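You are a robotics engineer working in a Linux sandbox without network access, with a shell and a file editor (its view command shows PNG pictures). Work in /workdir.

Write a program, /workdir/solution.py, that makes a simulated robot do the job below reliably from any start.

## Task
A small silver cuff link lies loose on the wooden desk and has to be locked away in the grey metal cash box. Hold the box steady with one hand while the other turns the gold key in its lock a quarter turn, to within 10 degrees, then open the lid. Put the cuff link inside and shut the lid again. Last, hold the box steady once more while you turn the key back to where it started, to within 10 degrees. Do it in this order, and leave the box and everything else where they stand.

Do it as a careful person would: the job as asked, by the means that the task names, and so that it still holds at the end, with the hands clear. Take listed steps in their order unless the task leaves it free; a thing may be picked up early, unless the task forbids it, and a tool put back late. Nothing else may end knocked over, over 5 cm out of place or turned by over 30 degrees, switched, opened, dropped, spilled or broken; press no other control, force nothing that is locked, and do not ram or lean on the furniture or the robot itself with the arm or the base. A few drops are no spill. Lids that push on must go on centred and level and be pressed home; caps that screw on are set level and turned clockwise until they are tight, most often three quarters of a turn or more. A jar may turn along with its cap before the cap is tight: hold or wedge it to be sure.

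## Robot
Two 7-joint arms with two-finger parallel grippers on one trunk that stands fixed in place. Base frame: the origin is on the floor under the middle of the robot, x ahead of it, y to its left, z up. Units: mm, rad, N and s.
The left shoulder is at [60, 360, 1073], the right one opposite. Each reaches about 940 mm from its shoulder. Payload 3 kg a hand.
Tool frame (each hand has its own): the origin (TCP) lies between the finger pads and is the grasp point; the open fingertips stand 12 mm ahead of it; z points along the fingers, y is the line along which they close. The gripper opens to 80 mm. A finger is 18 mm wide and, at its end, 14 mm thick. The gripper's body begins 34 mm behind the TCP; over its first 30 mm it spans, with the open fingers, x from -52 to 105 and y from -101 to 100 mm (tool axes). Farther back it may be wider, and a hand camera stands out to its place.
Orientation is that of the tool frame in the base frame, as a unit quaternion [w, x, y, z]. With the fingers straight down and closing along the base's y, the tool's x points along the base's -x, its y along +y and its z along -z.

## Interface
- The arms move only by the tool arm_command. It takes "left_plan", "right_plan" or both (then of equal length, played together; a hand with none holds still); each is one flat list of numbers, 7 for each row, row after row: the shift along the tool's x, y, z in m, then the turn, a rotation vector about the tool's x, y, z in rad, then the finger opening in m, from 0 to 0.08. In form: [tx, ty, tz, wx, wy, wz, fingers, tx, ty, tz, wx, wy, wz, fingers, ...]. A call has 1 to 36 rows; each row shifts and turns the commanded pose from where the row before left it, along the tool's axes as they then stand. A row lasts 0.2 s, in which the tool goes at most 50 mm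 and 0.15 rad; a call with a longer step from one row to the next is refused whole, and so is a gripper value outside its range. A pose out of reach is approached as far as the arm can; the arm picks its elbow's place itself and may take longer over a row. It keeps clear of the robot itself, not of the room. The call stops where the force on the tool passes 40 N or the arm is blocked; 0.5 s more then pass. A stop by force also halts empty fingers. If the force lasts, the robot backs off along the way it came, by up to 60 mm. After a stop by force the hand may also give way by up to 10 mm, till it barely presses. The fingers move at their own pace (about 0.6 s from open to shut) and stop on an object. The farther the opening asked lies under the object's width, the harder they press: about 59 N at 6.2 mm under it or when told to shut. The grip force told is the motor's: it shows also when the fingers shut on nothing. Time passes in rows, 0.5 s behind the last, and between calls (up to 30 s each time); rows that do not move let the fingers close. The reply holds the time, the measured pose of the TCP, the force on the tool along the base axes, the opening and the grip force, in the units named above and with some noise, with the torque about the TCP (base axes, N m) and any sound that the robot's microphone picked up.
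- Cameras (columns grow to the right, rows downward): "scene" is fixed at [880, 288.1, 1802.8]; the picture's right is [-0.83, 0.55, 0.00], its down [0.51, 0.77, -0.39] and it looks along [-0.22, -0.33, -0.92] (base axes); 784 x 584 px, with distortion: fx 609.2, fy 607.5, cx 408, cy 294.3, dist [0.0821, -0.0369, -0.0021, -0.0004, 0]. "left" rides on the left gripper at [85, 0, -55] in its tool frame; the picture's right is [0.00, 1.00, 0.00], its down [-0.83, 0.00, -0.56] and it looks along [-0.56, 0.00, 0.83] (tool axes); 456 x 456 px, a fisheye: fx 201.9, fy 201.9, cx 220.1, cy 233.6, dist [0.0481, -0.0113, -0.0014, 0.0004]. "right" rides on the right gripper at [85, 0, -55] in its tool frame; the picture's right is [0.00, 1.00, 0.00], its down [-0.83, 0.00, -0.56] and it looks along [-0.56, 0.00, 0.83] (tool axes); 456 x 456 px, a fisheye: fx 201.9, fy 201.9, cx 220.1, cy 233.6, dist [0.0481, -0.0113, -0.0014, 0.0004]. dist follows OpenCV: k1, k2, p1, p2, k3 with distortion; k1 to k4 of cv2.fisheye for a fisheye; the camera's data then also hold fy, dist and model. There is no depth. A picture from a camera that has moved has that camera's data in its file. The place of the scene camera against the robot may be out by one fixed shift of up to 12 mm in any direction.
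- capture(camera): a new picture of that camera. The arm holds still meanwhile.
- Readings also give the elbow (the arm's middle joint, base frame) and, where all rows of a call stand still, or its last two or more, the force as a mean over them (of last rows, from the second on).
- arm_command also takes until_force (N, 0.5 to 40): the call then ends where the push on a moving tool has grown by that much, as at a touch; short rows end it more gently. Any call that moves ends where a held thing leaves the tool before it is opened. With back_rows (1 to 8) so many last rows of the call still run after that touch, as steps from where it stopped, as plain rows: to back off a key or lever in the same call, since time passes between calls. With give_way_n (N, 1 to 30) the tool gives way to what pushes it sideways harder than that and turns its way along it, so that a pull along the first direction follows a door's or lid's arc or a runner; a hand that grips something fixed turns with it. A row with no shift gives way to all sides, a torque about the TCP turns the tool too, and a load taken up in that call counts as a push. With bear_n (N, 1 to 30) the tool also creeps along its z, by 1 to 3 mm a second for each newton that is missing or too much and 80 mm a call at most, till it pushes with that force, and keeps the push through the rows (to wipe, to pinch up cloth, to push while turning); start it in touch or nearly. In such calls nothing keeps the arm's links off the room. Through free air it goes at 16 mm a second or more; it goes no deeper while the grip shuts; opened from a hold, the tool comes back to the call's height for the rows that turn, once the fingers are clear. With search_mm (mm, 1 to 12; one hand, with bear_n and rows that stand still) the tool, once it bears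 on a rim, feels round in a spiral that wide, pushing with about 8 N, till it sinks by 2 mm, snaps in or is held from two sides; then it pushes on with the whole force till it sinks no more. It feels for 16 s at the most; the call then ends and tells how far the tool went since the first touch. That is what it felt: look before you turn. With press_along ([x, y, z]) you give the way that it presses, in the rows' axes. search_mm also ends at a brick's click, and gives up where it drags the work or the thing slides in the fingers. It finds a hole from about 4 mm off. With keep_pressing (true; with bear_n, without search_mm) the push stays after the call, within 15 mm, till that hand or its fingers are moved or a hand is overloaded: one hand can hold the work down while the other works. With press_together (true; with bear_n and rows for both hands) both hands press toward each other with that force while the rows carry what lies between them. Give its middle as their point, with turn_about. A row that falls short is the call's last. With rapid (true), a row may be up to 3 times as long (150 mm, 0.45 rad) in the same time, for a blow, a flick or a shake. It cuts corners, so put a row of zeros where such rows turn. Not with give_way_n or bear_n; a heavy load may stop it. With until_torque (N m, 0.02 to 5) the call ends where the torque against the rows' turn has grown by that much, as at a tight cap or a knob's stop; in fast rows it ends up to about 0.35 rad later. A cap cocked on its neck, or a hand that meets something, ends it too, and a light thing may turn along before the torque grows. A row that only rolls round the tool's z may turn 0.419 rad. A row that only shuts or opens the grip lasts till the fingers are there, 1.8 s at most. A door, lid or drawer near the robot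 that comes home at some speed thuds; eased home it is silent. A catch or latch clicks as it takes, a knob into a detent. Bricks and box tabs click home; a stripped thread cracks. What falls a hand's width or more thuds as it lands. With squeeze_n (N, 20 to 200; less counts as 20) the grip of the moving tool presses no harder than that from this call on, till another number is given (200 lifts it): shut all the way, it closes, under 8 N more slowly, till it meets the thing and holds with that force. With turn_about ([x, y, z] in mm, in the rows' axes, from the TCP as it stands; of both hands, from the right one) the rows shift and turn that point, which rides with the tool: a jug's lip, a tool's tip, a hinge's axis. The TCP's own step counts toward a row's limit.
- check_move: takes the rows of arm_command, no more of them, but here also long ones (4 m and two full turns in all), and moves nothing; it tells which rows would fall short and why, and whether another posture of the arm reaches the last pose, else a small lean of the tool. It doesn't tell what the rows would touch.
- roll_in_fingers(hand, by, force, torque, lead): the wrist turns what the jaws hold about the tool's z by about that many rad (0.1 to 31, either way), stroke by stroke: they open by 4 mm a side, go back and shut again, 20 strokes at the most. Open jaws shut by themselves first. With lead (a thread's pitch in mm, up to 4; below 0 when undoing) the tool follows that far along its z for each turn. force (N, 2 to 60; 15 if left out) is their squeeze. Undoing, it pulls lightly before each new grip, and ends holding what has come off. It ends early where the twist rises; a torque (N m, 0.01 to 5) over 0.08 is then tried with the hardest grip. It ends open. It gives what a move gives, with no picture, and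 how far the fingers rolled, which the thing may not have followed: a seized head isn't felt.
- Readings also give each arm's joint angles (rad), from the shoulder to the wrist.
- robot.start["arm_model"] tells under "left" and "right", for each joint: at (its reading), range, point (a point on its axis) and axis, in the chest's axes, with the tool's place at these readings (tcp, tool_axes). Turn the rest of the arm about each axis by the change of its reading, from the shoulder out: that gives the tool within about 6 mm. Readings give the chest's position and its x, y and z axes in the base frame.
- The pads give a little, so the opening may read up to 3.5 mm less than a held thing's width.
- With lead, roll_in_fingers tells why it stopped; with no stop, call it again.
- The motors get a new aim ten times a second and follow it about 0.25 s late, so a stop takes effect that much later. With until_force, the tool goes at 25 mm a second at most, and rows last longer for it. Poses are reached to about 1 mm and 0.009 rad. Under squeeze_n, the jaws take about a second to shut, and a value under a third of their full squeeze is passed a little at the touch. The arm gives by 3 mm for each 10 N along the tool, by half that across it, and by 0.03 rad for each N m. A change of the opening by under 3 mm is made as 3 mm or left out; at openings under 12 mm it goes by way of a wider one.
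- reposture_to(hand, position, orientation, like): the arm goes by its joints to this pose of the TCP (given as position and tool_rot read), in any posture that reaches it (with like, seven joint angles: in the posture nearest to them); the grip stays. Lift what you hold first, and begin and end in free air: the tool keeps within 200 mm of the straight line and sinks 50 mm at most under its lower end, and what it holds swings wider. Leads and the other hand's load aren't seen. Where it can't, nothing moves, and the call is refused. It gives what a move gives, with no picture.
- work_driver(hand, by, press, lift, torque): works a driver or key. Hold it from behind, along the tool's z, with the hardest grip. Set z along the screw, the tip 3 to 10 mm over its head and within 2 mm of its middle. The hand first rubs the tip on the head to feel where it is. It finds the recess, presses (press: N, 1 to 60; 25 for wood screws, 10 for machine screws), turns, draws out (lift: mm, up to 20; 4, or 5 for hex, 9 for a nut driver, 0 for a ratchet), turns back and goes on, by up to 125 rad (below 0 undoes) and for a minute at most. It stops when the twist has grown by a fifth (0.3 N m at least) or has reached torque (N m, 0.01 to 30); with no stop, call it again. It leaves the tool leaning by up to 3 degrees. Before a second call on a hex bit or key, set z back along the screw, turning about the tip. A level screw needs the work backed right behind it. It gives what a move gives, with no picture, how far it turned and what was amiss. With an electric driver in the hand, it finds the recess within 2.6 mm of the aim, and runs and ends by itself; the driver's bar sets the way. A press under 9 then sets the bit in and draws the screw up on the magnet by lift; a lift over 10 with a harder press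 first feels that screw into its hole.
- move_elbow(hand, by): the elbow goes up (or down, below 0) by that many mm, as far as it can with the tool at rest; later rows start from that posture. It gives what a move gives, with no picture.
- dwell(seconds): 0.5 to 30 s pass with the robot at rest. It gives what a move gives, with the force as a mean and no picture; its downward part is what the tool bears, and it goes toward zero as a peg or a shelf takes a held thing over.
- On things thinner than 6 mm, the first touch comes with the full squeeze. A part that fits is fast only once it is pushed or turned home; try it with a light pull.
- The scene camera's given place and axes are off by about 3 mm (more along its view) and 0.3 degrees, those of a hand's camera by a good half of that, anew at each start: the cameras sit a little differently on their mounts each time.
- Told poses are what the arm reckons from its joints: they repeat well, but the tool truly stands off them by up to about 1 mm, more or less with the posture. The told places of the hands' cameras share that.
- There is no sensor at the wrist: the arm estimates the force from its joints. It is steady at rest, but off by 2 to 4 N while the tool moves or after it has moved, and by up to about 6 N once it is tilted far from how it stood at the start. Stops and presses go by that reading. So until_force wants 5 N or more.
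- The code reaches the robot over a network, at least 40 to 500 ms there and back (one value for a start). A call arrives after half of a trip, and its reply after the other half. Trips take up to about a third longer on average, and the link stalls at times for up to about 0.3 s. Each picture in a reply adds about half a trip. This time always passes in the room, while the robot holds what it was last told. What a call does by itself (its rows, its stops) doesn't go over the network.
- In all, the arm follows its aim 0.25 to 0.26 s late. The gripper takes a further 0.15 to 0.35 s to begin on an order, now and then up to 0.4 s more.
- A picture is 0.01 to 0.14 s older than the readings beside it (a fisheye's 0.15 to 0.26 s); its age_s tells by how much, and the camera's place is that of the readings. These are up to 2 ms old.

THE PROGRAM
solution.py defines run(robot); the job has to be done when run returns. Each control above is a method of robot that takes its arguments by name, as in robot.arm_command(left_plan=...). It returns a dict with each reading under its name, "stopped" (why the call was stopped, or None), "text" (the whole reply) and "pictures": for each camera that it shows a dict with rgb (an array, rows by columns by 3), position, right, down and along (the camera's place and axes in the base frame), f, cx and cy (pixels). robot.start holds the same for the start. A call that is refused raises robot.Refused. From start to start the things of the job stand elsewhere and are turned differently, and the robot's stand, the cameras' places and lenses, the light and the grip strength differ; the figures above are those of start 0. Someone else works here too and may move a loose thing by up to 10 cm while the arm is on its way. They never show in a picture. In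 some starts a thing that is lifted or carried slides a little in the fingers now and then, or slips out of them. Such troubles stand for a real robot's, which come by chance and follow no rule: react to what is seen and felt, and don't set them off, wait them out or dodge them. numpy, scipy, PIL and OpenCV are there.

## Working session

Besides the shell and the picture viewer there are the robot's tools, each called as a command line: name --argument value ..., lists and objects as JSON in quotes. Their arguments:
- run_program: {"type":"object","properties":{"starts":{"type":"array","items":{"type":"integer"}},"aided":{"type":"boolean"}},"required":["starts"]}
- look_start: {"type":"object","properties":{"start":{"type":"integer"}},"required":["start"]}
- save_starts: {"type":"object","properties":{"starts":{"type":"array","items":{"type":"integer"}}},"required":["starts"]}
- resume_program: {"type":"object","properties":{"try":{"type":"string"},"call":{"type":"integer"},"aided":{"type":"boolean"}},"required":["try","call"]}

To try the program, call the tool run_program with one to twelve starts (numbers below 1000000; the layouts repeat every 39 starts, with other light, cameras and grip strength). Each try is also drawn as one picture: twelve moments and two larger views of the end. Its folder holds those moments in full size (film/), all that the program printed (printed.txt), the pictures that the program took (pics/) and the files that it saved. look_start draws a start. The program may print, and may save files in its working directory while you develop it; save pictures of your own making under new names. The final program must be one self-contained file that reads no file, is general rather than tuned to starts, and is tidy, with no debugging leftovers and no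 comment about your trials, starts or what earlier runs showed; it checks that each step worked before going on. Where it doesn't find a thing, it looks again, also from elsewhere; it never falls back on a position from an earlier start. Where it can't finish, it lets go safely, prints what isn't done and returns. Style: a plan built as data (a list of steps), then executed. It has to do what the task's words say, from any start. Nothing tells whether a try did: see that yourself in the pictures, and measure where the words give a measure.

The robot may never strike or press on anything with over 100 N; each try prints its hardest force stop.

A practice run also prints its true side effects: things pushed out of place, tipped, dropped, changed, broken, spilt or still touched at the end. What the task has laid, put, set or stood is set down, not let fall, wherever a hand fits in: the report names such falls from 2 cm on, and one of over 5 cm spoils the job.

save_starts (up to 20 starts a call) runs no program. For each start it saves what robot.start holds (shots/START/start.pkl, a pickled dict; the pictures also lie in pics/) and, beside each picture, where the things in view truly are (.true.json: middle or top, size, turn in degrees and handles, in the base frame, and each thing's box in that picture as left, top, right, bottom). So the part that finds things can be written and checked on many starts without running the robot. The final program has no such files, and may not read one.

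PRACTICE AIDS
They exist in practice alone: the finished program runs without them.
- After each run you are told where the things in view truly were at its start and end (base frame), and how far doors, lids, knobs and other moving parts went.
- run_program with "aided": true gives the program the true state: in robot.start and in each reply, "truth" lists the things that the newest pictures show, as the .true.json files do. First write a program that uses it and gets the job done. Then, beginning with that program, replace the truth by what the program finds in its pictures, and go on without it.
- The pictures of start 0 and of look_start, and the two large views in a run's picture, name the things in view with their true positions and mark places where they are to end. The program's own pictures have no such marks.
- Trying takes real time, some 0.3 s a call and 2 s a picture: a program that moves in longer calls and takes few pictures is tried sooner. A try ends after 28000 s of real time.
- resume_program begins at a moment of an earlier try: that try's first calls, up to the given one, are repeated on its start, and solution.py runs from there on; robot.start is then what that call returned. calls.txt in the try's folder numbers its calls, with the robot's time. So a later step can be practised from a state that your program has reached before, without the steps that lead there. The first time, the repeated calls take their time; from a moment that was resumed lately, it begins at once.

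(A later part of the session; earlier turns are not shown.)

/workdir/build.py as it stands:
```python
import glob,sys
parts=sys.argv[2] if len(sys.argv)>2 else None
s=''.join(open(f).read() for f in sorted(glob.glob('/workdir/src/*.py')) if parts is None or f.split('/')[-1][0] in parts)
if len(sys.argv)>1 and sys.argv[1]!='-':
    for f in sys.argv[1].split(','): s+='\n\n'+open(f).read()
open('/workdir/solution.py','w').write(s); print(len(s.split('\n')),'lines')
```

run_program --starts '[738700,542980,825646,687938,635085,613823,170307,665052,482263,894887]'

```text
start 738700: the program ran to its end; ended at 772 s after 427 calls; force stops 0; side effects: none; picture: runs/045_start738700/film.png
truly, at the start (base frame, mm): cash box middle [775.0, -13.0, 786.0], turned 7.0 degrees; cash box key middle [788.0, -110.0, 793.0], turned to 0.0 degrees (shut 0.0, open 90.0); cash box lid middle [775.0, -15.0, 836.0], turned to -0.0 degrees (shut 0.0, open 105.0); cuff link middle [668.0, 479.0, 768.0], turned -55.0 degrees; hole punch lever middle [685.0, -280.0, 818.0], turned to -0.0 degrees (shut 0.0, open 16.0); hole punch middle [695.0, -280.0, 779.0], turned -90.0 degrees
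truly, at the end (base frame, mm): cash box middle [774.0, -13.0, 787.0], turned 8.0 degrees; cash box key middle [787.0, -110.0, 793.0], turned to 0.0 degrees (shut 0.0, open 90.0); cash box lid middle [774.0, -15.0, 836.0], turned to -0.0 degrees (shut 0.0, open 105.0); cuff link middle [720.0, -84.0, 772.0], turned -48.0 degrees; hole punch lever middle [685.0, -280.0, 818.0], turned to -0.0 degrees (shut 0.0, open 16.0)
truly, parts that move: cash box key turns from 0 (shut) to 90 (open) degrees: 0 at the start, 0 to 90 on the way, 0 at the end; cash box lid turns from 0 (shut) to 105 (open) degrees: -0 at the start, -0 to 81 on the way, -0 at the end; hole punch lever turns from 0 (shut) to 16 (open) degrees: -0 at the start, -0 to -0 on the way, -0 at the end; adding machine plus key slides from 0 (shut) to 4 (open) mm: -0 at the start, -0 to -0 on the way, -0 at the end; adding machine minus key slides from 0 (shut) to 4 (open) mm: -0 at the start, -0 to -0 on the way, -0 at the end; adding machine times key slides from 0 (shut) to 4 (open) mm: -0 at the start, -0 to -0 on the way, -0 at the end; adding machine three key slides from 0 (shut) to 4 (open) mm: -0 at the start, -0 to -0 on the way, -0 at the end; adding machine clear key slides from 0 (shut) to 4 (open) mm: -0 at the start, -0 to -0 on the way, -0 at the end
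Trying to turn the key a quarter turn: it found no way there; nothing moved
Trying to shut the lid: it found no way there; nothing moved
The cuff link is locked away.

start 542980: the program ran to its end; ended at 335 s after 235 calls; force stops 0; side effects: none; picture: runs/045_start542980/film.png
truly, at the start (base frame, mm): cash box middle [756.0, 36.0, 786.0], turned -2.0 degrees; cash box key middle [753.0, -62.0, 793.0], turned to 0.0 degrees (shut 0.0, open 90.0); cash box lid middle [756.0, 34.0, 836.0], turned to -0.0 degrees (shut 0.0, open 105.0); cuff link middle [741.0, 167.0, 768.0], turned -44.0 degrees; hole punch lever middle [735.0, -280.0, 818.0], turned to -0.0 degrees (shut 0.0, open 16.0)
truly, at the end (base frame, mm): cash box middle [756.0, 36.0, 787.0], turned -2.0 degrees; cash box key middle [753.0, -62.0, 793.0], turned to 90.0 degrees (shut 0.0, open 90.0); cash box lid middle [756.0, 34.0, 836.0], turned to -0.0 degrees (shut 0.0, open 105.0); cuff link middle [741.0, 167.0, 768.0], turned -44.0 degrees
truly, parts that move: cash box key turns from 0 (shut) to 90 (open) degrees: 0 at the start, 0 to 90 on the way, 90 at the end; cash box lid turns from 0 (shut) to 105 (open) degrees: -0 at the start, -0 to -0 on the way, -0 at the end; hole punch lever turns from 0 (shut) to 16 (open) degrees: -0 at the start, -0 to -0 on the way, -0 at the end; adding machine plus key slides from 0 (shut) to 4 (open) mm: -0 at the start, -0 to -0 on the way, -0 at the end; adding machine minus key slides from 0 (shut) to 4 (open) mm: -0 at the start, -0 to -0 on the way, -0 at the end; lipsticks drawer slides from 0 (shut) to 150 (open) mm: 0 at the start, 0 to 0 on the way, 0 at the end; pins drawer slides from 0 (shut) to 150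 (open) mm: 0 at the start, 0 to 0 on the way, 0 at the end; spare drawer slides from 0 (shut) to 150 (open) mm: 0 at the start, 0 to 0 on the way, 0 at the end
Trying to open the lid: no arm can take the cuff link out of the lid's way
Trying to open the lid: no arm can take the cuff link out of the lid's way
Trying to open the lid: no arm can take the cuff link out of the lid's way
Trying to open the lid: no arm can take the cuff link out of the lid's way
Not done: open the lid; put the cuff link in the box; shut the lid; find the key again; turn the key back; clear the hands

start 825646: the program ran to its end; ended at 715 s after 517 calls; force stops 0; side effects: none; picture: runs/045_start825646/film.png
truly, at the start (base frame, mm): cash box middle [750.0, 73.0, 787.0], turned 110.0 degrees; cash box key middle [842.0, 106.0, 794.0], turned to 0.0 degrees (shut 0.0, open 90.0); cash box lid middle [752.0, 74.0, 837.0], turned to -0.0 degrees (shut 0.0, open 105.0); cuff link middle [680.0, 323.0, 768.0], turned 25.0 degrees; hole punch lever middle [735.0, -230.0, 818.0], turned to -0.0 degrees (shut 0.0, open 16.0); hole punch middle [745.0, -230.0, 779.0], turned -90.0 degrees; gift receipt card middle [810.0, 250.0, 760.0], turned -93.0 degrees; invoice card middle [810.0, 395.0, 760.0], turned -86.0 degrees
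truly, at the end (base frame, mm): cash box middle [757.0, 72.0, 787.0], turned 106.0 degrees; cash box key middle [851.0, 99.0, 794.0], turned to 0.0 degrees (shut 0.0, open 90.0); cash box lid middle [759.0, 73.0, 837.0], turned to -0.0 degrees (shut 0.0, open 105.0)
truly, parts that move: cash box key turns from 0 (shut) to 90 (open) degrees: 0 at the start, 0 to 90 on the way, 0 at the end; cash box lid turns from 0 (shut) to 105 (open) degrees: -0 at the start, -0 to 105 on the way, -0 at the end; hole punch lever turns from 0 (shut) to 16 (open) degrees: -0 at the start, -0 to -0 on the way, -0 at the end; adding machine plus key slides from 0 (shut) to 4 (open) mm: -0 at the start, -0 to -0 on the way, -0 at the end; adding machine minus key slides from 0 (shut) to 4 (open) mm: -0 at the start, -0 to -0 on the way, -0 at the end; adding machine times key slides from 0 (shut) to 4 (open) mm: -0 at the start, -0 to -0 on the way, -0 at the end; adding machine clear key slides from 0 (shut) to 4 (open) mm: -0 at the start, -0 to -0 on the way, -0 at the end; adding machine three key slides from 0 (shut) to 4 (open) mm: -0 at the start, -0 to -0 on the way, -0 at the end
Trying to turn the key a quarter turn: it found no way there; nothing moved
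The cuff link is locked away.

start 687938: the program ran to its end; ended at 692 s after 363 calls; force stops 0; side effects: none; picture: runs/045_start687938/film.png
truly, at the start (base frame, mm): cash box middle [820.0, -22.0, 786.0], turned -174.0 degrees; cash box key middle [810.0, 75.0, 793.0], turned to 0.0 degrees (shut 0.0, open 90.0); cash box lid middle [820.0, -20.0, 836.0], turned to -0.0 degrees (shut 0.0, open 105.0); cuff link middle [581.0, 210.0, 768.0], turned 49.0 degrees; hole punch lever middle [635.0, -280.0, 818.0], turned to -0.0 degrees (shut 0.0, open 16.0); hole punch middle [645.0, -280.0, 779.0], turned -90.0 degrees
truly, at the end (base frame, mm): cash box middle [820.0, -21.0, 787.0], turned -175.0 degrees; cash box key middle [812.0, 76.0, 793.0], turned to 0.0 degrees (shut 0.0, open 90.0); cash box lid middle [820.0, -19.0, 836.0], turned to -0.0 degrees (shut 0.0, open 105.0); cuff link middle [755.0, 1.0, 772.0], turned 42.0 degrees; hole punch lever middle [635.0, -280.0, 818.0], turned to -0.0 degrees (shut 0.0, open 16.0)
truly, parts that move: cash box key turns from 0 (shut) to 90 (open) degrees: 0 at the start, 0 to 89.1 on the way, 0 at the end; cash box lid turns from 0 (shut) to 105 (open) degrees: -0 at the start, -0 to 105 on the way, -0 at the end; hole punch lever turns from 0 (shut) to 16 (open) degrees: -0 at the start, -0 to -0 on the way, -0 at the end; adding machine plus key slides from 0 (shut) to 4 (open) mm: -0 at the start, -0 to -0 on the way, -0 at the end; adding machine minus key slides from 0 (shut) to 4 (open) mm: -0 at the start, -0 to -0 on the way, -0 at the end; adding machine times key slides from 0 (shut) to 4 (open) mm: -0 at the start, -0 to -0 on the way, -0 at the end; old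 cards drawer slides from 0 (shut) to 150 (open) mm: 0 at the start, 0 to 0 on the way, 0 at the end; thread drawer slides from 0 (shut) to 150 (open) mm: 0 at the start, 0 to 0 on the way, 0 at the end
The cuff link is locked away.

start 635085: the program ran to its end; ended at 583 s after 393 calls; force stops 0; side effects: none; picture: runs/045_start635085/film.png
truly, at the start (base frame, mm): cash box middle [831.0, 55.0, 787.0], turned -41.0 degrees; cash box key middle [767.0, -18.0, 793.0], turned to 0.0 degrees (shut 0.0, open 90.0); cash box lid middle [829.0, 53.0, 837.0], turned to -0.0 degrees (shut 0.0, open 105.0); cuff link middle [699.0, 382.0, 768.0], turned -171.0 degrees; hole punch lever middle [685.0, -230.0, 818.0], turned to -0.0 degrees (shut 0.0, open 16.0); hole punch middle [695.0, -230.0, 779.0], turned -90.0 degrees
truly, at the end (base frame, mm): cash box middle [829.0, 52.0, 787.0], turned -41.0 degrees; cash box key middle [765.0, -22.0, 793.0], turned to 0.0 degrees (shut 0.0, open 90.0); cash box lid middle [827.0, 50.0, 836.0], turned to -0.0 degrees (shut 0.0, open 105.0); hole punch lever middle [685.0, -230.0, 818.0], turned to -0.0 degrees (shut 0.0, open 16.0)
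truly, parts that move: cash box key turns from 0 (shut) to 90 (open) degrees: 0 at the start, 0 to 90 on the way, 0 at the end; cash box lid turns from 0 (shut) to 105 (open) degrees: -0 at the start, -0 to 57.4 on the way, -0 at the end; hole punch lever turns from 0 (shut) to 16 (open) degrees: -0 at the start, -0 to -0 on the way, -0 at the end; adding machine plus key slides from 0 (shut) to 4 (open) mm: -0 at the start, -0 to -0 on the way, -0 at the end; adding machine minus key slides from 0 (shut) to 4 (open) mm: -0 at the start, -0 to -0 on the way, -0 at the end; adding machine times key slides from 0 (shut) to 4 (open) mm: -0 at the start, -0 to -0 on the way, -0 at the end; adding machine clear key slides from 0 (shut) to 4 (open) mm: -0 at the start, -0 to -0 on the way, -0 at the end; adding machine three key slides from 0 (shut) to 4 (open) mm: -0 at the start, -0 to -0 on the way, -0 at the end
The cuff link is locked away.

start 613823: the program ran to its end; ended at 712 s after 466 calls; force stops 0; side effects: none; picture: runs/045_start613823/film.png
truly, at the start (base frame, mm): cash box middle [848.0, -31.0, 786.0], turned -88.0 degrees; cash box key middle [750.0, -35.0, 793.0], turned to 0.0 degrees (shut 0.0, open 90.0); cash box lid middle [846.0, -31.0, 836.0], turned to -0.0 degrees (shut 0.0, open 105.0); cuff link middle [635.0, 232.0, 768.0], turned 163.0 degrees; hole punch lever middle [685.0, -280.0, 818.0], turned to -0.0 degrees (shut 0.0, open 16.0); gift receipt card middle [760.0, 200.0, 760.0], turned -93.0 degrees; hole punch middle [695.0, -280.0, 779.0], turned -90.0 degrees
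truly, at the end (base frame, mm): cash box middle [852.0, -31.0, 787.0], turned -88.0 degrees; cash box key middle [754.0, -34.0, 793.0], turned to 0.0 degrees (shut 0.0, open 90.0); cash box lid middle [850.0, -31.0, 836.0], turned to -0.0 degrees (shut 0.0, open 105.0); hole punch lever middle [685.0, -280.0, 818.0], turned to -0.0 degrees (shut 0.0, open 16.0)
truly, parts that move: cash box key turns from 0 (shut) to 90 (open) degrees: 0 at the start, 0 to 90 on the way, 0 at the end; cash box lid turns from 0 (shut) to 105 (open) degrees: -0 at the start, -0 to 71.3 on the way, -0 at the end; hole punch lever turns from 0 (shut) to 16 (open) degrees: -0 at the start, -0 to -0 on the way, -0 at the end; adding machine plus key slides from 0 (shut) to 4 (open) mm: -0 at the start, -0 to -0 on the way, -0 at the end; adding machine minus key slides from 0 (shut) to 4 (open) mm: -0 at the start, -0 to -0 on the way, -0 at the end; adding machine times key slides from 0 (shut) to 4 (open) mm: -0 at the start, -0 to -0 on the way, -0 at the end; adding machine clear key slides from 0 (shut) to 4 (open) mm: -0 at the start, -0 to -0 on the way, -0 at the end; top drawer slides from 0 (shut) to 315 (open) mm: 0 at the start, 0 to 0 on the way, 0 at the end
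Trying to find the key: no key was to be seen on the box
Trying to put the cuff link in the box: the cuff link is not to be seen in the box
The cuff link is locked away.

start 170307: the program ran to its end; ended at 1225 s after 713 calls; force stops 2, the hardest at 46 N; side effects: none; picture: runs/045_start170307/film.png
truly, at the start (base frame, mm): cash box middle [857.0, -64.0, 786.0], turned 171.0 degrees; cash box key middle [872.0, 32.0, 793.0], turned to 0.0 degrees (shut 0.0, open 90.0); cash box lid middle [857.0, -62.0, 836.0], turned to -0.0 degrees (shut 0.0, open 105.0); cuff link middle [682.0, 429.0, 768.0], turned 20.0 degrees; hole punch lever middle [735.0, -280.0, 818.0], turned to -0.0 degrees (shut 0.0, open 16.0)
truly, at the end (base frame, mm): cash box middle [868.0, -80.0, 787.0], turned 160.0 degrees; cash box key middle [901.0, 12.0, 793.0], turned to 19.7 degrees (shut 0.0, open 90.0); cash box lid middle [869.0, -77.0, 836.0], turned to -0.0 degrees (shut 0.0, open 105.0)
truly, parts that move: cash box key turns from 0 (shut) to 90 (open) degrees: 0 at the start, 0 to 90 on the way, 19.7 at the end; cash box lid turns from 0 (shut) to 105 (open) degrees: -0 at the start, -0 to 68.6 on the way, -0 at the end; hole punch lever turns from 0 (shut) to 16 (open) degrees: -0 at the start, -0 to -0 on the way, -0 at the end; adding machine plus key slides from 0 (shut) to 4 (open) mm: -0 at the start, -0 to -0 on the way, -0 at the end; adding machine minus key slides from 0 (shut) to 4 (open) mm: -0 at the start, -0 to -0 on the way, -0 at the end; adding machine times key slides from 0 (shut) to 4 (open) mm: -0 at the start, -0 to -0 on the way, -0 at the end; adding machine clear key slides from 0 (shut) to 4 (open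) mm: -0 at the start, -0 to -0 on the way, -0 at the end; adding machine three key slides from 0 (shut) to 4 (open) mm: -0 at the start, -0 to -0 on the way, -0 at the end
Trying to turn the key back: no arm reaches the key
Trying to turn the key back: no arm reaches the key
Trying to turn the key back: no arm reaches the key
Trying to turn the key back: no arm reaches the key
Trying to turn the key back: no arm reaches the key
Trying to turn the key back: no arm reaches the key
Not done: turn the key back; clear the hands

start 665052: the program ran to its end; ended at 764 s after 465 calls; force stops 0; side effects: none; picture: runs/045_start665052/film.png
truly, at the start (base frame, mm): cash box middle [809.0, -11.0, 786.0], turned -140.0 degrees; cash box key middle [746.0, 64.0, 793.0], turned to 0.0 degrees (shut 0.0, open 90.0); cash box lid middle [808.0, -9.0, 836.0], turned to -0.0 degrees (shut 0.0, open 105.0); cuff link middle [723.0, 448.0, 768.0], turned -136.0 degrees; hole punch lever middle [735.0, -280.0, 818.0], turned to -0.0 degrees (shut 0.0, open 16.0); hole punch middle [745.0, -280.0, 779.0], turned -90.0 degrees
truly, at the end (base frame, mm): cash box middle [809.0, -12.0, 787.0], turned -141.0 degrees; cash box key middle [747.0, 63.0, 793.0], turned to 0.0 degrees (shut 0.0, open 90.0); cash box lid middle [808.0, -10.0, 836.0], turned to -0.0 degrees (shut 0.0, open 105.0)
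truly, parts that move: cash box key turns from 0 (shut) to 90 (open) degrees: 0 at the start, 0 to 90 on the way, 0 at the end; cash box lid turns from 0 (shut) to 105 (open) degrees: -0 at the start, -0 to 69.2 on the way, -0 at the end; hole punch lever turns from 0 (shut) to 16 (open) degrees: -0 at the start, -0 to -0 on the way, -0 at the end; adding machine plus key slides from 0 (shut) to 4 (open) mm: -0 at the start, -0 to -0 on the way, -0 at the end; adding machine minus key slides from 0 (shut) to 4 (open) mm: -0 at the start, -0 to -0 on the way, -0 at the end; adding machine times key slides from 0 (shut) to 4 (open) mm: -0 at the start, -0 to -0 on the way, -0 at the end; adding machine clear key slides from 0 (shut) to 4 (open) mm: -0 at the start, -0 to -0 on the way, -0 at the end; adding machine three key slides from 0 (shut) to 4 (open) mm: -0 at the start, -0 to -0 on the way, -0 at the end
The cuff link is locked away.

start 482263: the program ran to its end; ended at 743 s after 466 calls; force stops 0; side effects: none; picture: runs/045_start482263/film.png
truly, at the start (base frame, mm): cash box middle [705.0, 8.0, 787.0], turned -143.0 degrees; cash box key middle [646.0, 86.0, 793.0], turned to 0.0 degrees (shut 0.0, open 90.0); cash box lid middle [703.0, 10.0, 837.0], turned to -0.0 degrees (shut 0.0, open 105.0); cuff link middle [625.0, 473.0, 768.0], turned 147.0 degrees; hole punch lever middle [635.0, -280.0, 818.0], turned to -0.0 degrees (shut 0.0, open 16.0); hole punch middle [645.0, -280.0, 779.0], turned -90.0 degrees; invoice card middle [710.0, 345.0, 760.0], turned -86.0 degrees
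truly, at the end (base frame, mm): cash box middle [705.0, 7.0, 787.0], turned -144.0 degrees; cash box key middle [648.0, 86.0, 793.0], turned to 0.0 degrees (shut 0.0, open 90.0); cash box lid middle [704.0, 9.0, 836.0], turned to -0.0 degrees (shut 0.0, open 105.0); hole punch lever middle [635.0, -280.0, 818.0], turned to -0.0 degrees (shut 0.0, open 16.0)
truly, parts that move: cash box key turns from 0 (shut) to 90 (open) degrees: 0 at the start, 0 to 90 on the way, 0 at the end; cash box lid turns from 0 (shut) to 105 (open) degrees: -0 at the start, -0 to 105 on the way, -0 at the end; hole punch lever turns from 0 (shut) to 16 (open) degrees: -0 at the start, -0 to -0 on the way, -0 at the end; slides drawer slides from 0 (shut) to 150 (open) mm: 0 at the start, 0 to 0 on the way, 0 at the end; thread drawer slides from 0 (shut) to 150 (open) mm: 0 at the start, 0 to 0 on the way, 0 at the end; blocks drawer slides from 0 (shut) to 150 (open) mm: 0 at the start, 0 to 0 on the way, 0 at the end; old cards drawer slides from 0 (shut) to 150 (open) mm: 0 at the start, 0 to 0 on the way, 0 at the end; stamps drawer slides from 0 (shut) to 150 (open) mm: 0 at the start, 0 to 0 on the way, 0 at the end
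Trying to put the cuff link in the box: the cuff link has slipped from the fingers
The cuff link is locked away.

start 894887: the program ran to its end; ended at 684 s after 430 calls; force stops 0; side effects: none; picture: runs/045_start894887/film.png
truly, at the start (base frame, mm): cash box middle [664.0, 6.0, 787.0], turned -61.0 degrees; cash box key middle [579.0, -41.0, 793.0], turned to 0.0 degrees (shut 0.0, open 90.0); cash box lid middle [662.0, 5.0, 837.0], turned to -0.0 degrees (shut 0.0, open 105.0); cuff link middle [638.0, 443.0, 768.0], turned 63.0 degrees; invoice card middle [710.0, 345.0, 760.0], turned -86.0 degrees; gift receipt card middle [710.0, 200.0, 760.0], turned -93.0 degrees; hole punch lever middle [635.0, -280.0, 818.0], turned to -0.0 degrees (shut 0.0, open 16.0); sale ticket card middle [710.0, 490.0, 760.0], turned -91.0 degrees
truly, at the end (base frame, mm): cash box middle [665.0, 7.0, 787.0], turned -60.0 degrees; cash box key middle [580.0, -41.0, 793.0], turned to 0.0 degrees (shut 0.0, open 90.0); cash box lid middle [663.0, 6.0, 837.0], turned to -0.0 degrees (shut 0.0, open 105.0); hole punch lever middle [635.0, -280.0, 818.0], turned to -0.0 degrees (shut 0.0, open 16.0)
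truly, parts that move: cash box key turns from 0 (shut) to 90 (open) degrees: 0 at the start, 0 to 90 on the way, 0 at the end; cash box lid turns from 0 (shut) to 105 (open) degrees: -0 at the start, -0 to 105 on the way, -0 at the end; hole punch lever turns from 0 (shut) to 16 (open) degrees: -0 at the start, -0 to -0 on the way, -0 at the end; top drawer slides from 0 (shut) to 315 (open) mm: 0 at the start, 0 to 0 on the way, 0 at the end; blocks drawer slides from 0 (shut) to 150 (open) mm: 0 at the start, 0 to 0 on the way, 0 at the end; stamps drawer slides from 0 (shut) to 150 (open) mm: 0 at the start, 0 to 0 on the way, 0 at the end; slides drawer slides from 0 (shut) to 150 (open) mm: 0 at the start, 0 to 0 on the way, 0 at the end; old cards drawer slides from 0 (shut) to 150 (open) mm: 0 at the start, 0 to 0 on the way, 0 at the end
The cuff link is locked away.
```

```bash
cd /workdir
for s in 738700 542980 825646 687938 635085 613823 170307 665052 482263 894887; do echo -n "$s:$((s%39)) "; done; ls runs/045_start542980/pics/*.png | xargs -n1 basename | tr '\n' ' '
```

```text
738700:1 542980:22 825646:16 687938:17 635085:9 613823:2 170307:33 665052:24 482263:28 894887:32 000_left.png 000_right.png 000_scene.png 008_left.png 011_left.png 015_left.png 018_left.png 022_left.png 026_right.png 029_right.png 033_right.png 036_right.png 039_right.png 040_scene.png 048_left.png 053_left.png 057_left.png 065_right.png 071_right.png 109_right.png 116_right.png 177_right.png 184_right.png 254_right.png 259_right.png 
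```

View /workdir/runs/045_start542980/film.png

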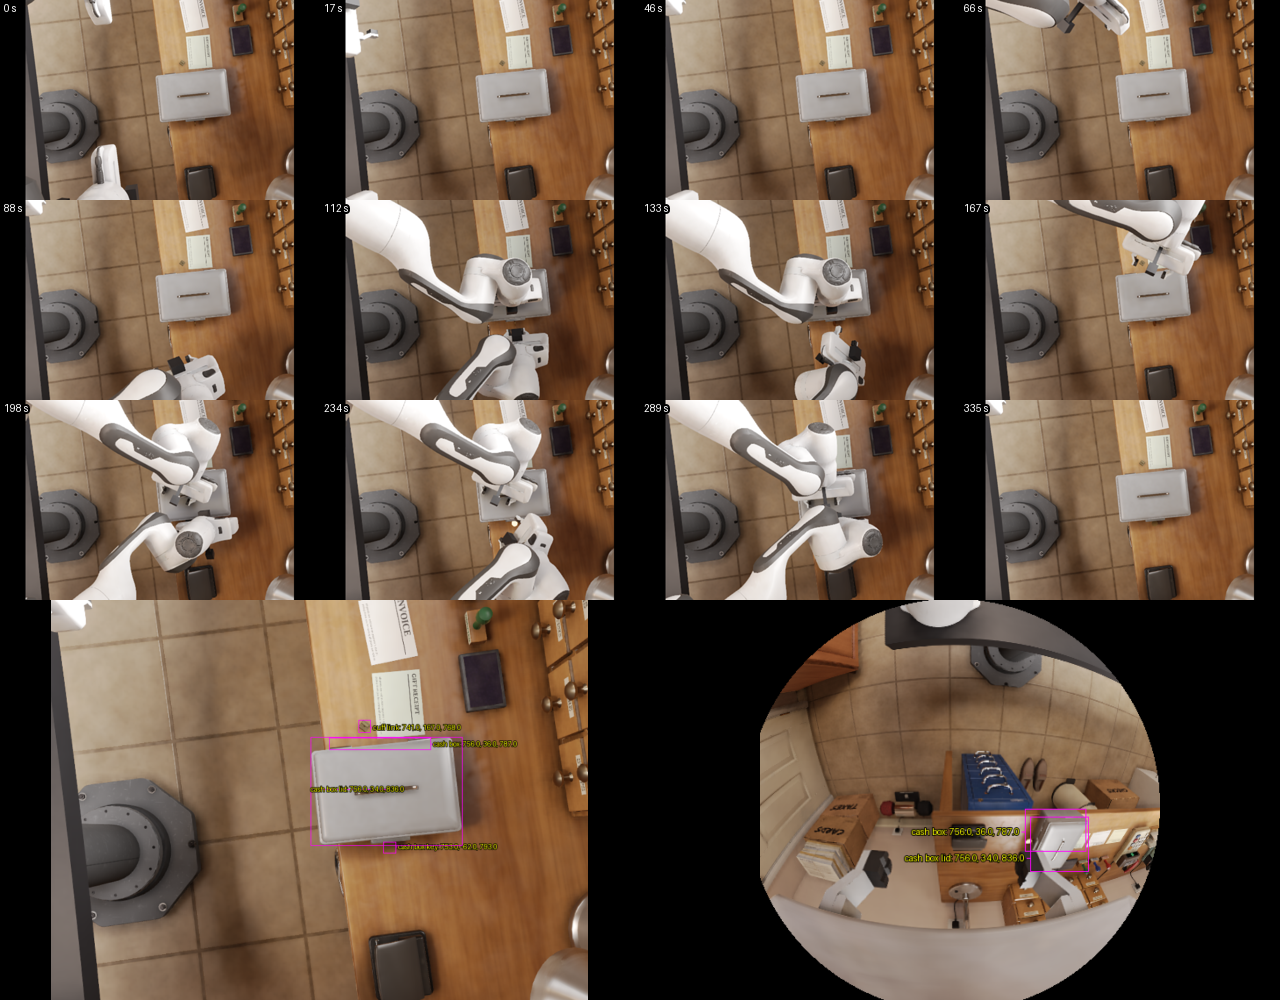

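View /workdir/runs/045_start170307/film.png

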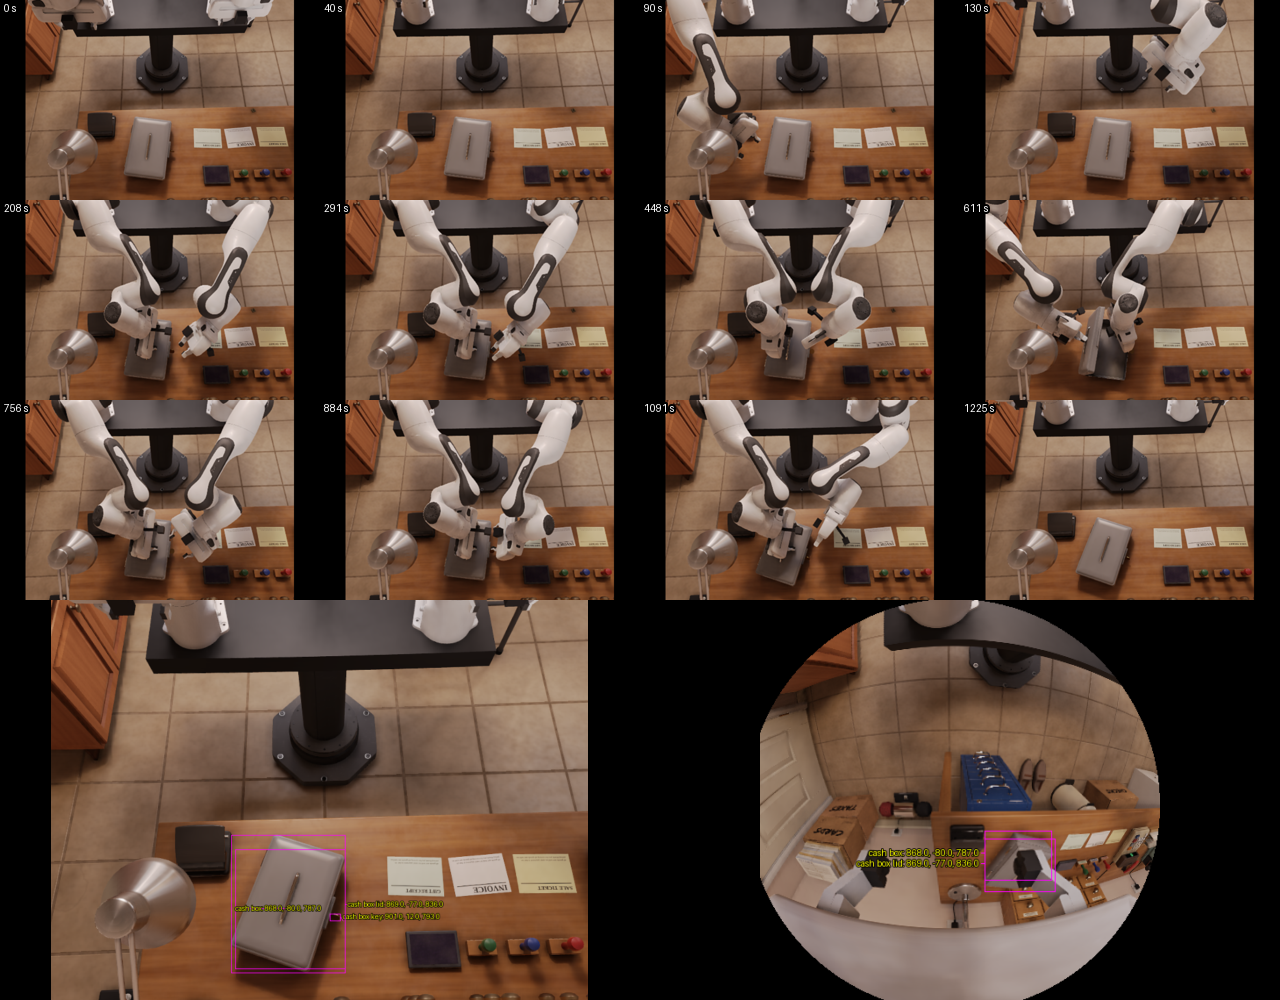

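```bash
cd /workdir; python3 build.py log.py; cat src/c_box.py
```

```text
1873 lines

# ---------------------------------------------------------------- the cash box
# Box frame: the origin is on the desk under the box's middle, x points out of the front, z up.

FRONT, SIDE, RIM, TOP = 81.0, 125.0, 53.0, 83.5
HINGE = np.array([-88.0, 0.0, 54.0])
TAB_LOW, TAB_HIGH = np.array([FRONT, -35.0, 56.0]), np.array([90.0, 35.0, 65.0])
BAR_HALF, BAR_LONG, BAR_TOP = 4.0, 54.0, 92.0
KEY = np.array([98.0, 0.0, 33.0])       # the middle of the key's round bow
BOW, BOW_THICK = 11.0, 2.7
LID_FALLS, LID_LEANS, LID_STOP = 70.0, 92.0, 105.0      # by its weight it falls shut, or leans back on its stop
WALL = 4.5
HALF_TURN = pose(axes=turn(EZ, 180))


def lid_frame(angle):
    """The lid in the box frame."""
    axes = turn(-EY, angle)
    return pose(HINGE - axes @ HINGE, axes)


def key_way(angle):
    """The direction from the key's axis, by the angle from upright in the unlocking sense."""
    angle = np.radians(angle)
    return np.stack([0 * angle, np.sin(angle), np.cos(angle)], -1)


def body_solids(box):
    return [block(box, (-FRONT, -SIDE, -10), (FRONT, SIDE, RIM), 3), block(box, (FRONT, -10, 23), (85, 10, 43))]


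def lid_solids(box, angle):
    lid = box @ lid_frame(angle)
    return [block(lid, (-FRONT, -SIDE, RIM + 1), (FRONT, SIDE, TOP), 5), block(lid, TAB_LOW, TAB_HIGH),
            block(lid, (-BAR_HALF, -BAR_LONG, TOP - 5), (BAR_HALF, BAR_LONG, BAR_TOP), 3)]


def box_solids(box, angle=0.0):
    return body_solids(box) + lid_solids(box, angle) + [ball(carry(box, KEY), BOW)]


def desk_solid(box):
    return block(box, (-2000, -2000, -500), (2000, 2000, 0))


# There is no room above the desk to roll a hand through a quarter turn, so the key is turned in strokes:
# a pinch that rolls as far as it can, or a flat side of one finger pressed on the rim of the bow.
# A stroke has the kinds that it is of, tool poses in the box frame, and the key's angle after it. A pinch also has
# its rolls; a press has the normal of the pressing face (push) and the direction of its force (aim).

Stroke = collections.namedtuple("Stroke", "kinds path cost end rolls push aim", defaults=[None, None, 0 * EZ])

PINCH_OPEN = 34.0
EDGE_LEVER = 8.0                            # a fingertip's edge is set this far from the key's axis
HARDEST_PRESS, BOX_SLIDES = 36.0, 19.0      # the held box slides from this level push at the key on
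FINGER_FACES = [("end", EZ, (0, 47, 12)), ("back", EY, (0, 54, 6)), ("pad", -EY, (0, 40, 6)),
                ("flank", EX, (9, 47, 6)), ("flank", -EX, (-9, 47, 6))]       # name, normal and middle


def pinch_tool(roll, lean, flip, back=0.0):
    """The tool with its pads at the key's bow: rolled about the key's axis and leaning away from the box."""
    axes = turn(-EX, roll) @ turn(EY, lean) @ pointing(-EZ, flip * EX)
    return pose(KEY + 3 * EX - (4 + back) * axes[:, 2], axes)


def pinch_strokes(angle, goal):
    """Pinches that bring the key on. The jaws hold the bow by its rim, or they turn it flat between them."""
    sense, rolls, found = np.sign(goal - angle), range(-40, 41, 5), []
    for lean, flip in itertools.product(range(10, 61, 5), (-1, 1)):
        at = {roll: (pinch_tool(roll, lean, flip), pinch_tool(roll, lean, flip, 45)) for roll in rolls}
        for first, last in itertools.product(rolls, rolls):
            span, skew = sense * (last - first), (sense * (angle - first) - 85) % 180 + 85
            end = angle + sense * (span + (180 - skew) * (skew >= 135))
            slips = skew < 112 and skew - span < 78
            if span < 0 or skew > 186 or slips or sense * (end - angle) < 8 or (span and sense * (end - goal) > 10):
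                continue
            cost = max(115 - skew, 0) / 7 + 0.5 if skew < 135 else (180 - skew) / 120
            found.append(Stroke(["rim" if skew < 135 else "flat"], [*at[first][::-1], *at[last]], cost, end,
                                (first, last, lean, flip)))
    return found


def rim_point(angle, push):
    """The point of the bow that a flat face meets first."""
    normal = key_way(angle + 90)
    return KEY - BOW * unit(push - normal * (push @ normal)) - BOW_THICK / 2 * normal * np.sign(push @ normal)


def press_aim(angle, sense, push):
    """The direction within a finger's friction that turns the key hardest before the box slides; and that torque."""
    aims = turn(EX, np.arange(-15, 16, 3)) @ push
    sliding = np.hypot(*aims.T[:2]) + np.where(aims[:, 2] > 0, 0.8, 0.48) * aims[:, 2]
    forces = BOX_SLIDES / np.maximum(sliding, BOX_SLIDES / HARDEST_PRESS)
    torques = sense * forces * np.cross(aims, rim_point(angle, push) - KEY)[:, 0] / 1000
    return aims[torques.argmax()], torques.max()


def press_strokes(angle, goal, thorough, aside=0 * EX):
    """Presses that bring the key on: the bow turns until it lies nearly flat on the finger, or meets its flare.

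    The thorough choice has finer steps, and also presses that turn only an easy key.
    With aside, the finger is set that far off the middle of its face, to gain reach.
    """
    sense, found = np.sign(goal - angle), []
    aheads = (15, *range(18, 61, 3)) if thorough else (20, 25, 30, 35, 42, 50)
    tilts = (-16, -8, 0, 6, 13, 20, 28) if thorough else (-6, 0, 4, 8, 13)
    for ahead, side, tilt in itertools.product(aheads, (90, 270), tilts):
        push = key_way(angle + sense * ahead + side) * np.cos(np.radians(tilt)) - EX * np.sin(np.radians(tilt))
        rim, (aim, torque) = rim_point(angle, push), press_aim(angle, sense, push)
        begin = rim + max(4.5 - abs(tilt) / 6, 2) * unit(EX - push * push[0]) + aside - push * (aside @ push)
        cost = 1 + (max(0.37 - torque, 0) / 0.06) ** 2 + (max(ahead - 30, 0) / 16) ** 2 + (tilt / 16) ** 2
        cost += aside @ aside / 8
        kinds = ["press", *(limit for limit in (25, 35, 50) if ahead > limit), *["tilted"] * (tilt > 10)]
        spins = turn(push, np.arange(0, 360, 5 if thorough else 10)) @ pointing(push, EX)
        for (face, normal, middle), mirror in itertools.product(FINGER_FACES[:5 if thorough else 3], (1, -1)):
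            axes = spins @ pointing(normal * [1, mirror, 1], np.roll(normal, 1)).T
            axes = axes[axes[:, 2, 2] < -0.1]
            gains = ahead - 9 - abs(tilt) / 12 - 22 * (face == "back") * (axes[..., 2] @ (rim - KEY) / BOW).clip(0)
            touch = pose(begin - axes @ np.multiply(middle, [1, mirror, 1]), axes)
            near, pressed = shifted(touch, -5 * push), shifted(touch, ((KEY - begin) @ push + 1) * push)
            away = near @ pose(-45 * EZ)
            found += [Stroke([(face, side), *kinds], path, cost, angle + sense * gain, push=push, aim=aim)
                      for path, gain in zip(np.stack([away, near, pressed, away], 1), gains) if gain > 4]
    return found


def edge_strokes(angle, goal):
    """Presses with the edge of a fingertip on one half of the bow, which turn it past lying flat on the finger."""
    sense, found = np.sign(goal - angle), []
    for past, side, tilt in itertools.product(range(-12, 41, 4), (90, 270), range(0, 13, 3)):
        gain, push = min(abs(goal - angle), 50 - past), key_way(angle + side)
        half = sense * np.cross(EX, push)
        end = key_way(angle - sense * past + side) * np.cos(np.radians(tilt)) - EX * np.sin(np.radians(tilt))
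        begin = KEY + EDGE_LEVER * half - BOW_THICK / 2 * push
        for spin, flip, mirror, out in itertools.product(range(-24, 25, 4), (1, -1), (1, -1), (3, 6, 9)):
            axes = turn(end, spin) @ pointing(end, flip * EX)
            edge = (-flip * out, 47 * mirror - 7 * np.sign(axes[:, 1] @ half), FINGER_TIP)
            touch = pose(begin - axes @ edge, axes)
            near, pressed = shifted(touch, -5 * push), shifted(touch, EDGE_LEVER * np.radians(gain) * push)
            away = near @ pose(-45 * EZ)
            cost = 6 + max(past, 0) / 6 + (7 * axes[:, 0] @ push) ** 2 + (spin / 12) ** 2 + (out / 7) ** 2
            found.append(Stroke(["edge", ("edge", past // 12)], [away, near, pressed, away], cost,
                                angle + sense * gain, push=push, aim=push))
    return found


def far_strokes(angle, goal, nearer):
    """The last resort for a key at the end of reach: the finger is set nearer, or farther from the box, or on edge."""
    presses = [stroke for way in (nearer, EX) for stroke in press_strokes(angle, goal, True, 4 * way)]
    return presses + edge_strokes(angle, goal)


# The lid is swung by its handle, with the hand turning along, or by the two ends of its tab, which can pivot
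# between the pads. Short of where it would tip back, it can also rest by its tab on one fingertip.
# A swing has a tool pose for each of the lid's angles and, for a grip, the width of what is held and the squeeze.

Swing = collections.namedtuple("Swing", "path cost angles width squeeze")

HANDLE_OPEN = 36.0


def handle_swings(widest):
    angles, found = np.linspace(0, min(widest, LID_LEANS), 8), []
    for y, tilt, flip in itertools.product((-32, 0, 32), range(-50, 51, 10), (-1, 1)):
        axes = turn(EX, tilt) @ pointing(-EZ, flip * EY)
        grip = pose((0, y - 8 * axes[1, 2], TOP + 1 - (finger_points(0) @ axes[2]).min()), axes)
        path = [lid_frame(angle) @ grip for angle in angles]
        found.append(Swing([path[0] @ pose(-45 * EZ), *path, path[-1] @ pose(-50 * (widest == LID_STOP) * EZ)],
                           (tilt / 45) ** 2, angles, 2 * BAR_HALF, 200))
    return found


def tab_swings(widest):
    """The pivot lies near that corner of the pads which would else run into the lid's front."""
    angles, found = np.linspace(0, min(widest, LID_STOP - 1), 10), []
    for first, last, flip in itertools.product(range(5, 66, 10), range(-85, 46, 10), (-1, 1)):
        turns = turn(-EY, np.linspace(first, last, len(angles))) @ pointing(-EX, flip * EZ)
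        pivots = np.array([(x, 0, FINGER_TIP - 3.5) for x in range(-6, 7)])
        reaches = [-((FINGER - pivot) @ turns[:, 0].T).min() for pivot in pivots]
        pivot, reach = pivots[np.argmin(reaches)], min(reaches)
        if reach < 7:
            middle = np.array([FRONT + 0.5 + max(reach, 4.5), 0, (TAB_LOW[2] + TAB_HIGH[2]) / 2])
            path = [lid_frame(angle) @ pose(middle - axes @ pivot, axes) for angle, axes in zip(angles, turns)]
            away = shifted(path[-1], 40 * (widest == LID_STOP) * lid_frame(widest)[:3, 0])
            cost = 0.7 + max(reach - 4.5, 0) + ((first - last) / 70) ** 2
            found.append(Swing([path[0] @ pose(-45 * EZ), *path, away], cost, angles, 2 * TAB_HIGH[1], 25))
    return found


def hook_swings(widest):
    """The lower finger of the open hand reaches under the tab, beside the key, as far as the lid's front."""
    angles, found = np.linspace(-1.5, widest, 9), []
    for side, first, last, slant, flip in itertools.product(
            (-1, 1), (18, 28, 40), (-45, -25, -5, 15), range(-45, 46, 15), (-1, 1)):
        path = []
        for angle in angles:
            pitch, aside = (np.interp(angle, (6, widest), ends) for ends in ((first, last), (slant / 2, slant)))
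            axes = turn(-EY, pitch) @ turn(EZ, aside) @ pointing(-EX, flip * EY)
            pad = np.array([(x, -np.sign(axes[2, 1]) * WIDE_OPEN / 2, FINGER_TIP) for x in (-9, 9)]) @ axes.T
            under = np.array([FRONT + 1, 22 * side, TAB_LOW[2] - 8 * np.tan(np.radians(max(pitch, 0)))])
            path.append(lid_frame(angle) @ pose(under - (pad[:, 0].min(), pad[:, 1].mean(), pad[:, 2].min()), axes))
        cost = 3 + (slant / 40) ** 2 + ((first - 25) / 30) ** 2 + (last / 45) ** 2
        found.append(Swing([path[0] @ pose(-45 * EZ), *path, path[-1]], cost, angles, None, None))
    return found


# ---------------------------------------------------------------- the cuff link

LINK_GRIP = 20.0        # the TCP's height over the surface on which the link stands
LINK_OPEN, LINK_FREE = 46.0, 30.0


def downward_axes(headings, tilts):
    """Tool axes that point down: all headings, upright and tilted to every side."""
    leans = [np.eye(3)] + [turn(turn(EZ, side) @ EX, tilt) for tilt in tilts for side in range(0, 360, 45)]
    return np.array([lean @ turn(EZ, heading) @ pointing(-EZ, EX) for lean in leans for heading in headings])


@functools.cache
def link_places():
    """Paths in the box frame that set the link down inside, and their costs."""
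    points, paths, costs = hand_points(LINK_FREE), [], []
    spots = np.array([(x, y, WALL + LINK_GRIP)
                      for x in (-40, -20, 0, 25, 48, 58) for y in (-92, -65, -30, 0, 30, 65, 92)])
    for axes in downward_axes(range(0, 360, 15), (12, 24, 34, 45)):
        cloud = points @ axes.T + spots[:, None]
        inside = (np.abs(cloud[..., :2]) < [FRONT - 9, SIDE - 9]).all(2)
        for spot, lift in zip(spots, (np.where(inside, WALL + 2, RIM + 3) - cloud[..., 2]).max(1).clip(0)):
            if lift < 22:
                paths.append([pose(spot + 70 * EZ, axes), pose(spot + lift * EZ, axes)])
                off_centre = (spot[0] / 70) ** 2 + (spot[1] / 130) ** 2
                costs.append((lift / 7) ** 2 + lift / 6 + 6 * (1 + axes[2, 2]) + off_centre)
    return np.array(paths), np.array(costs)
```

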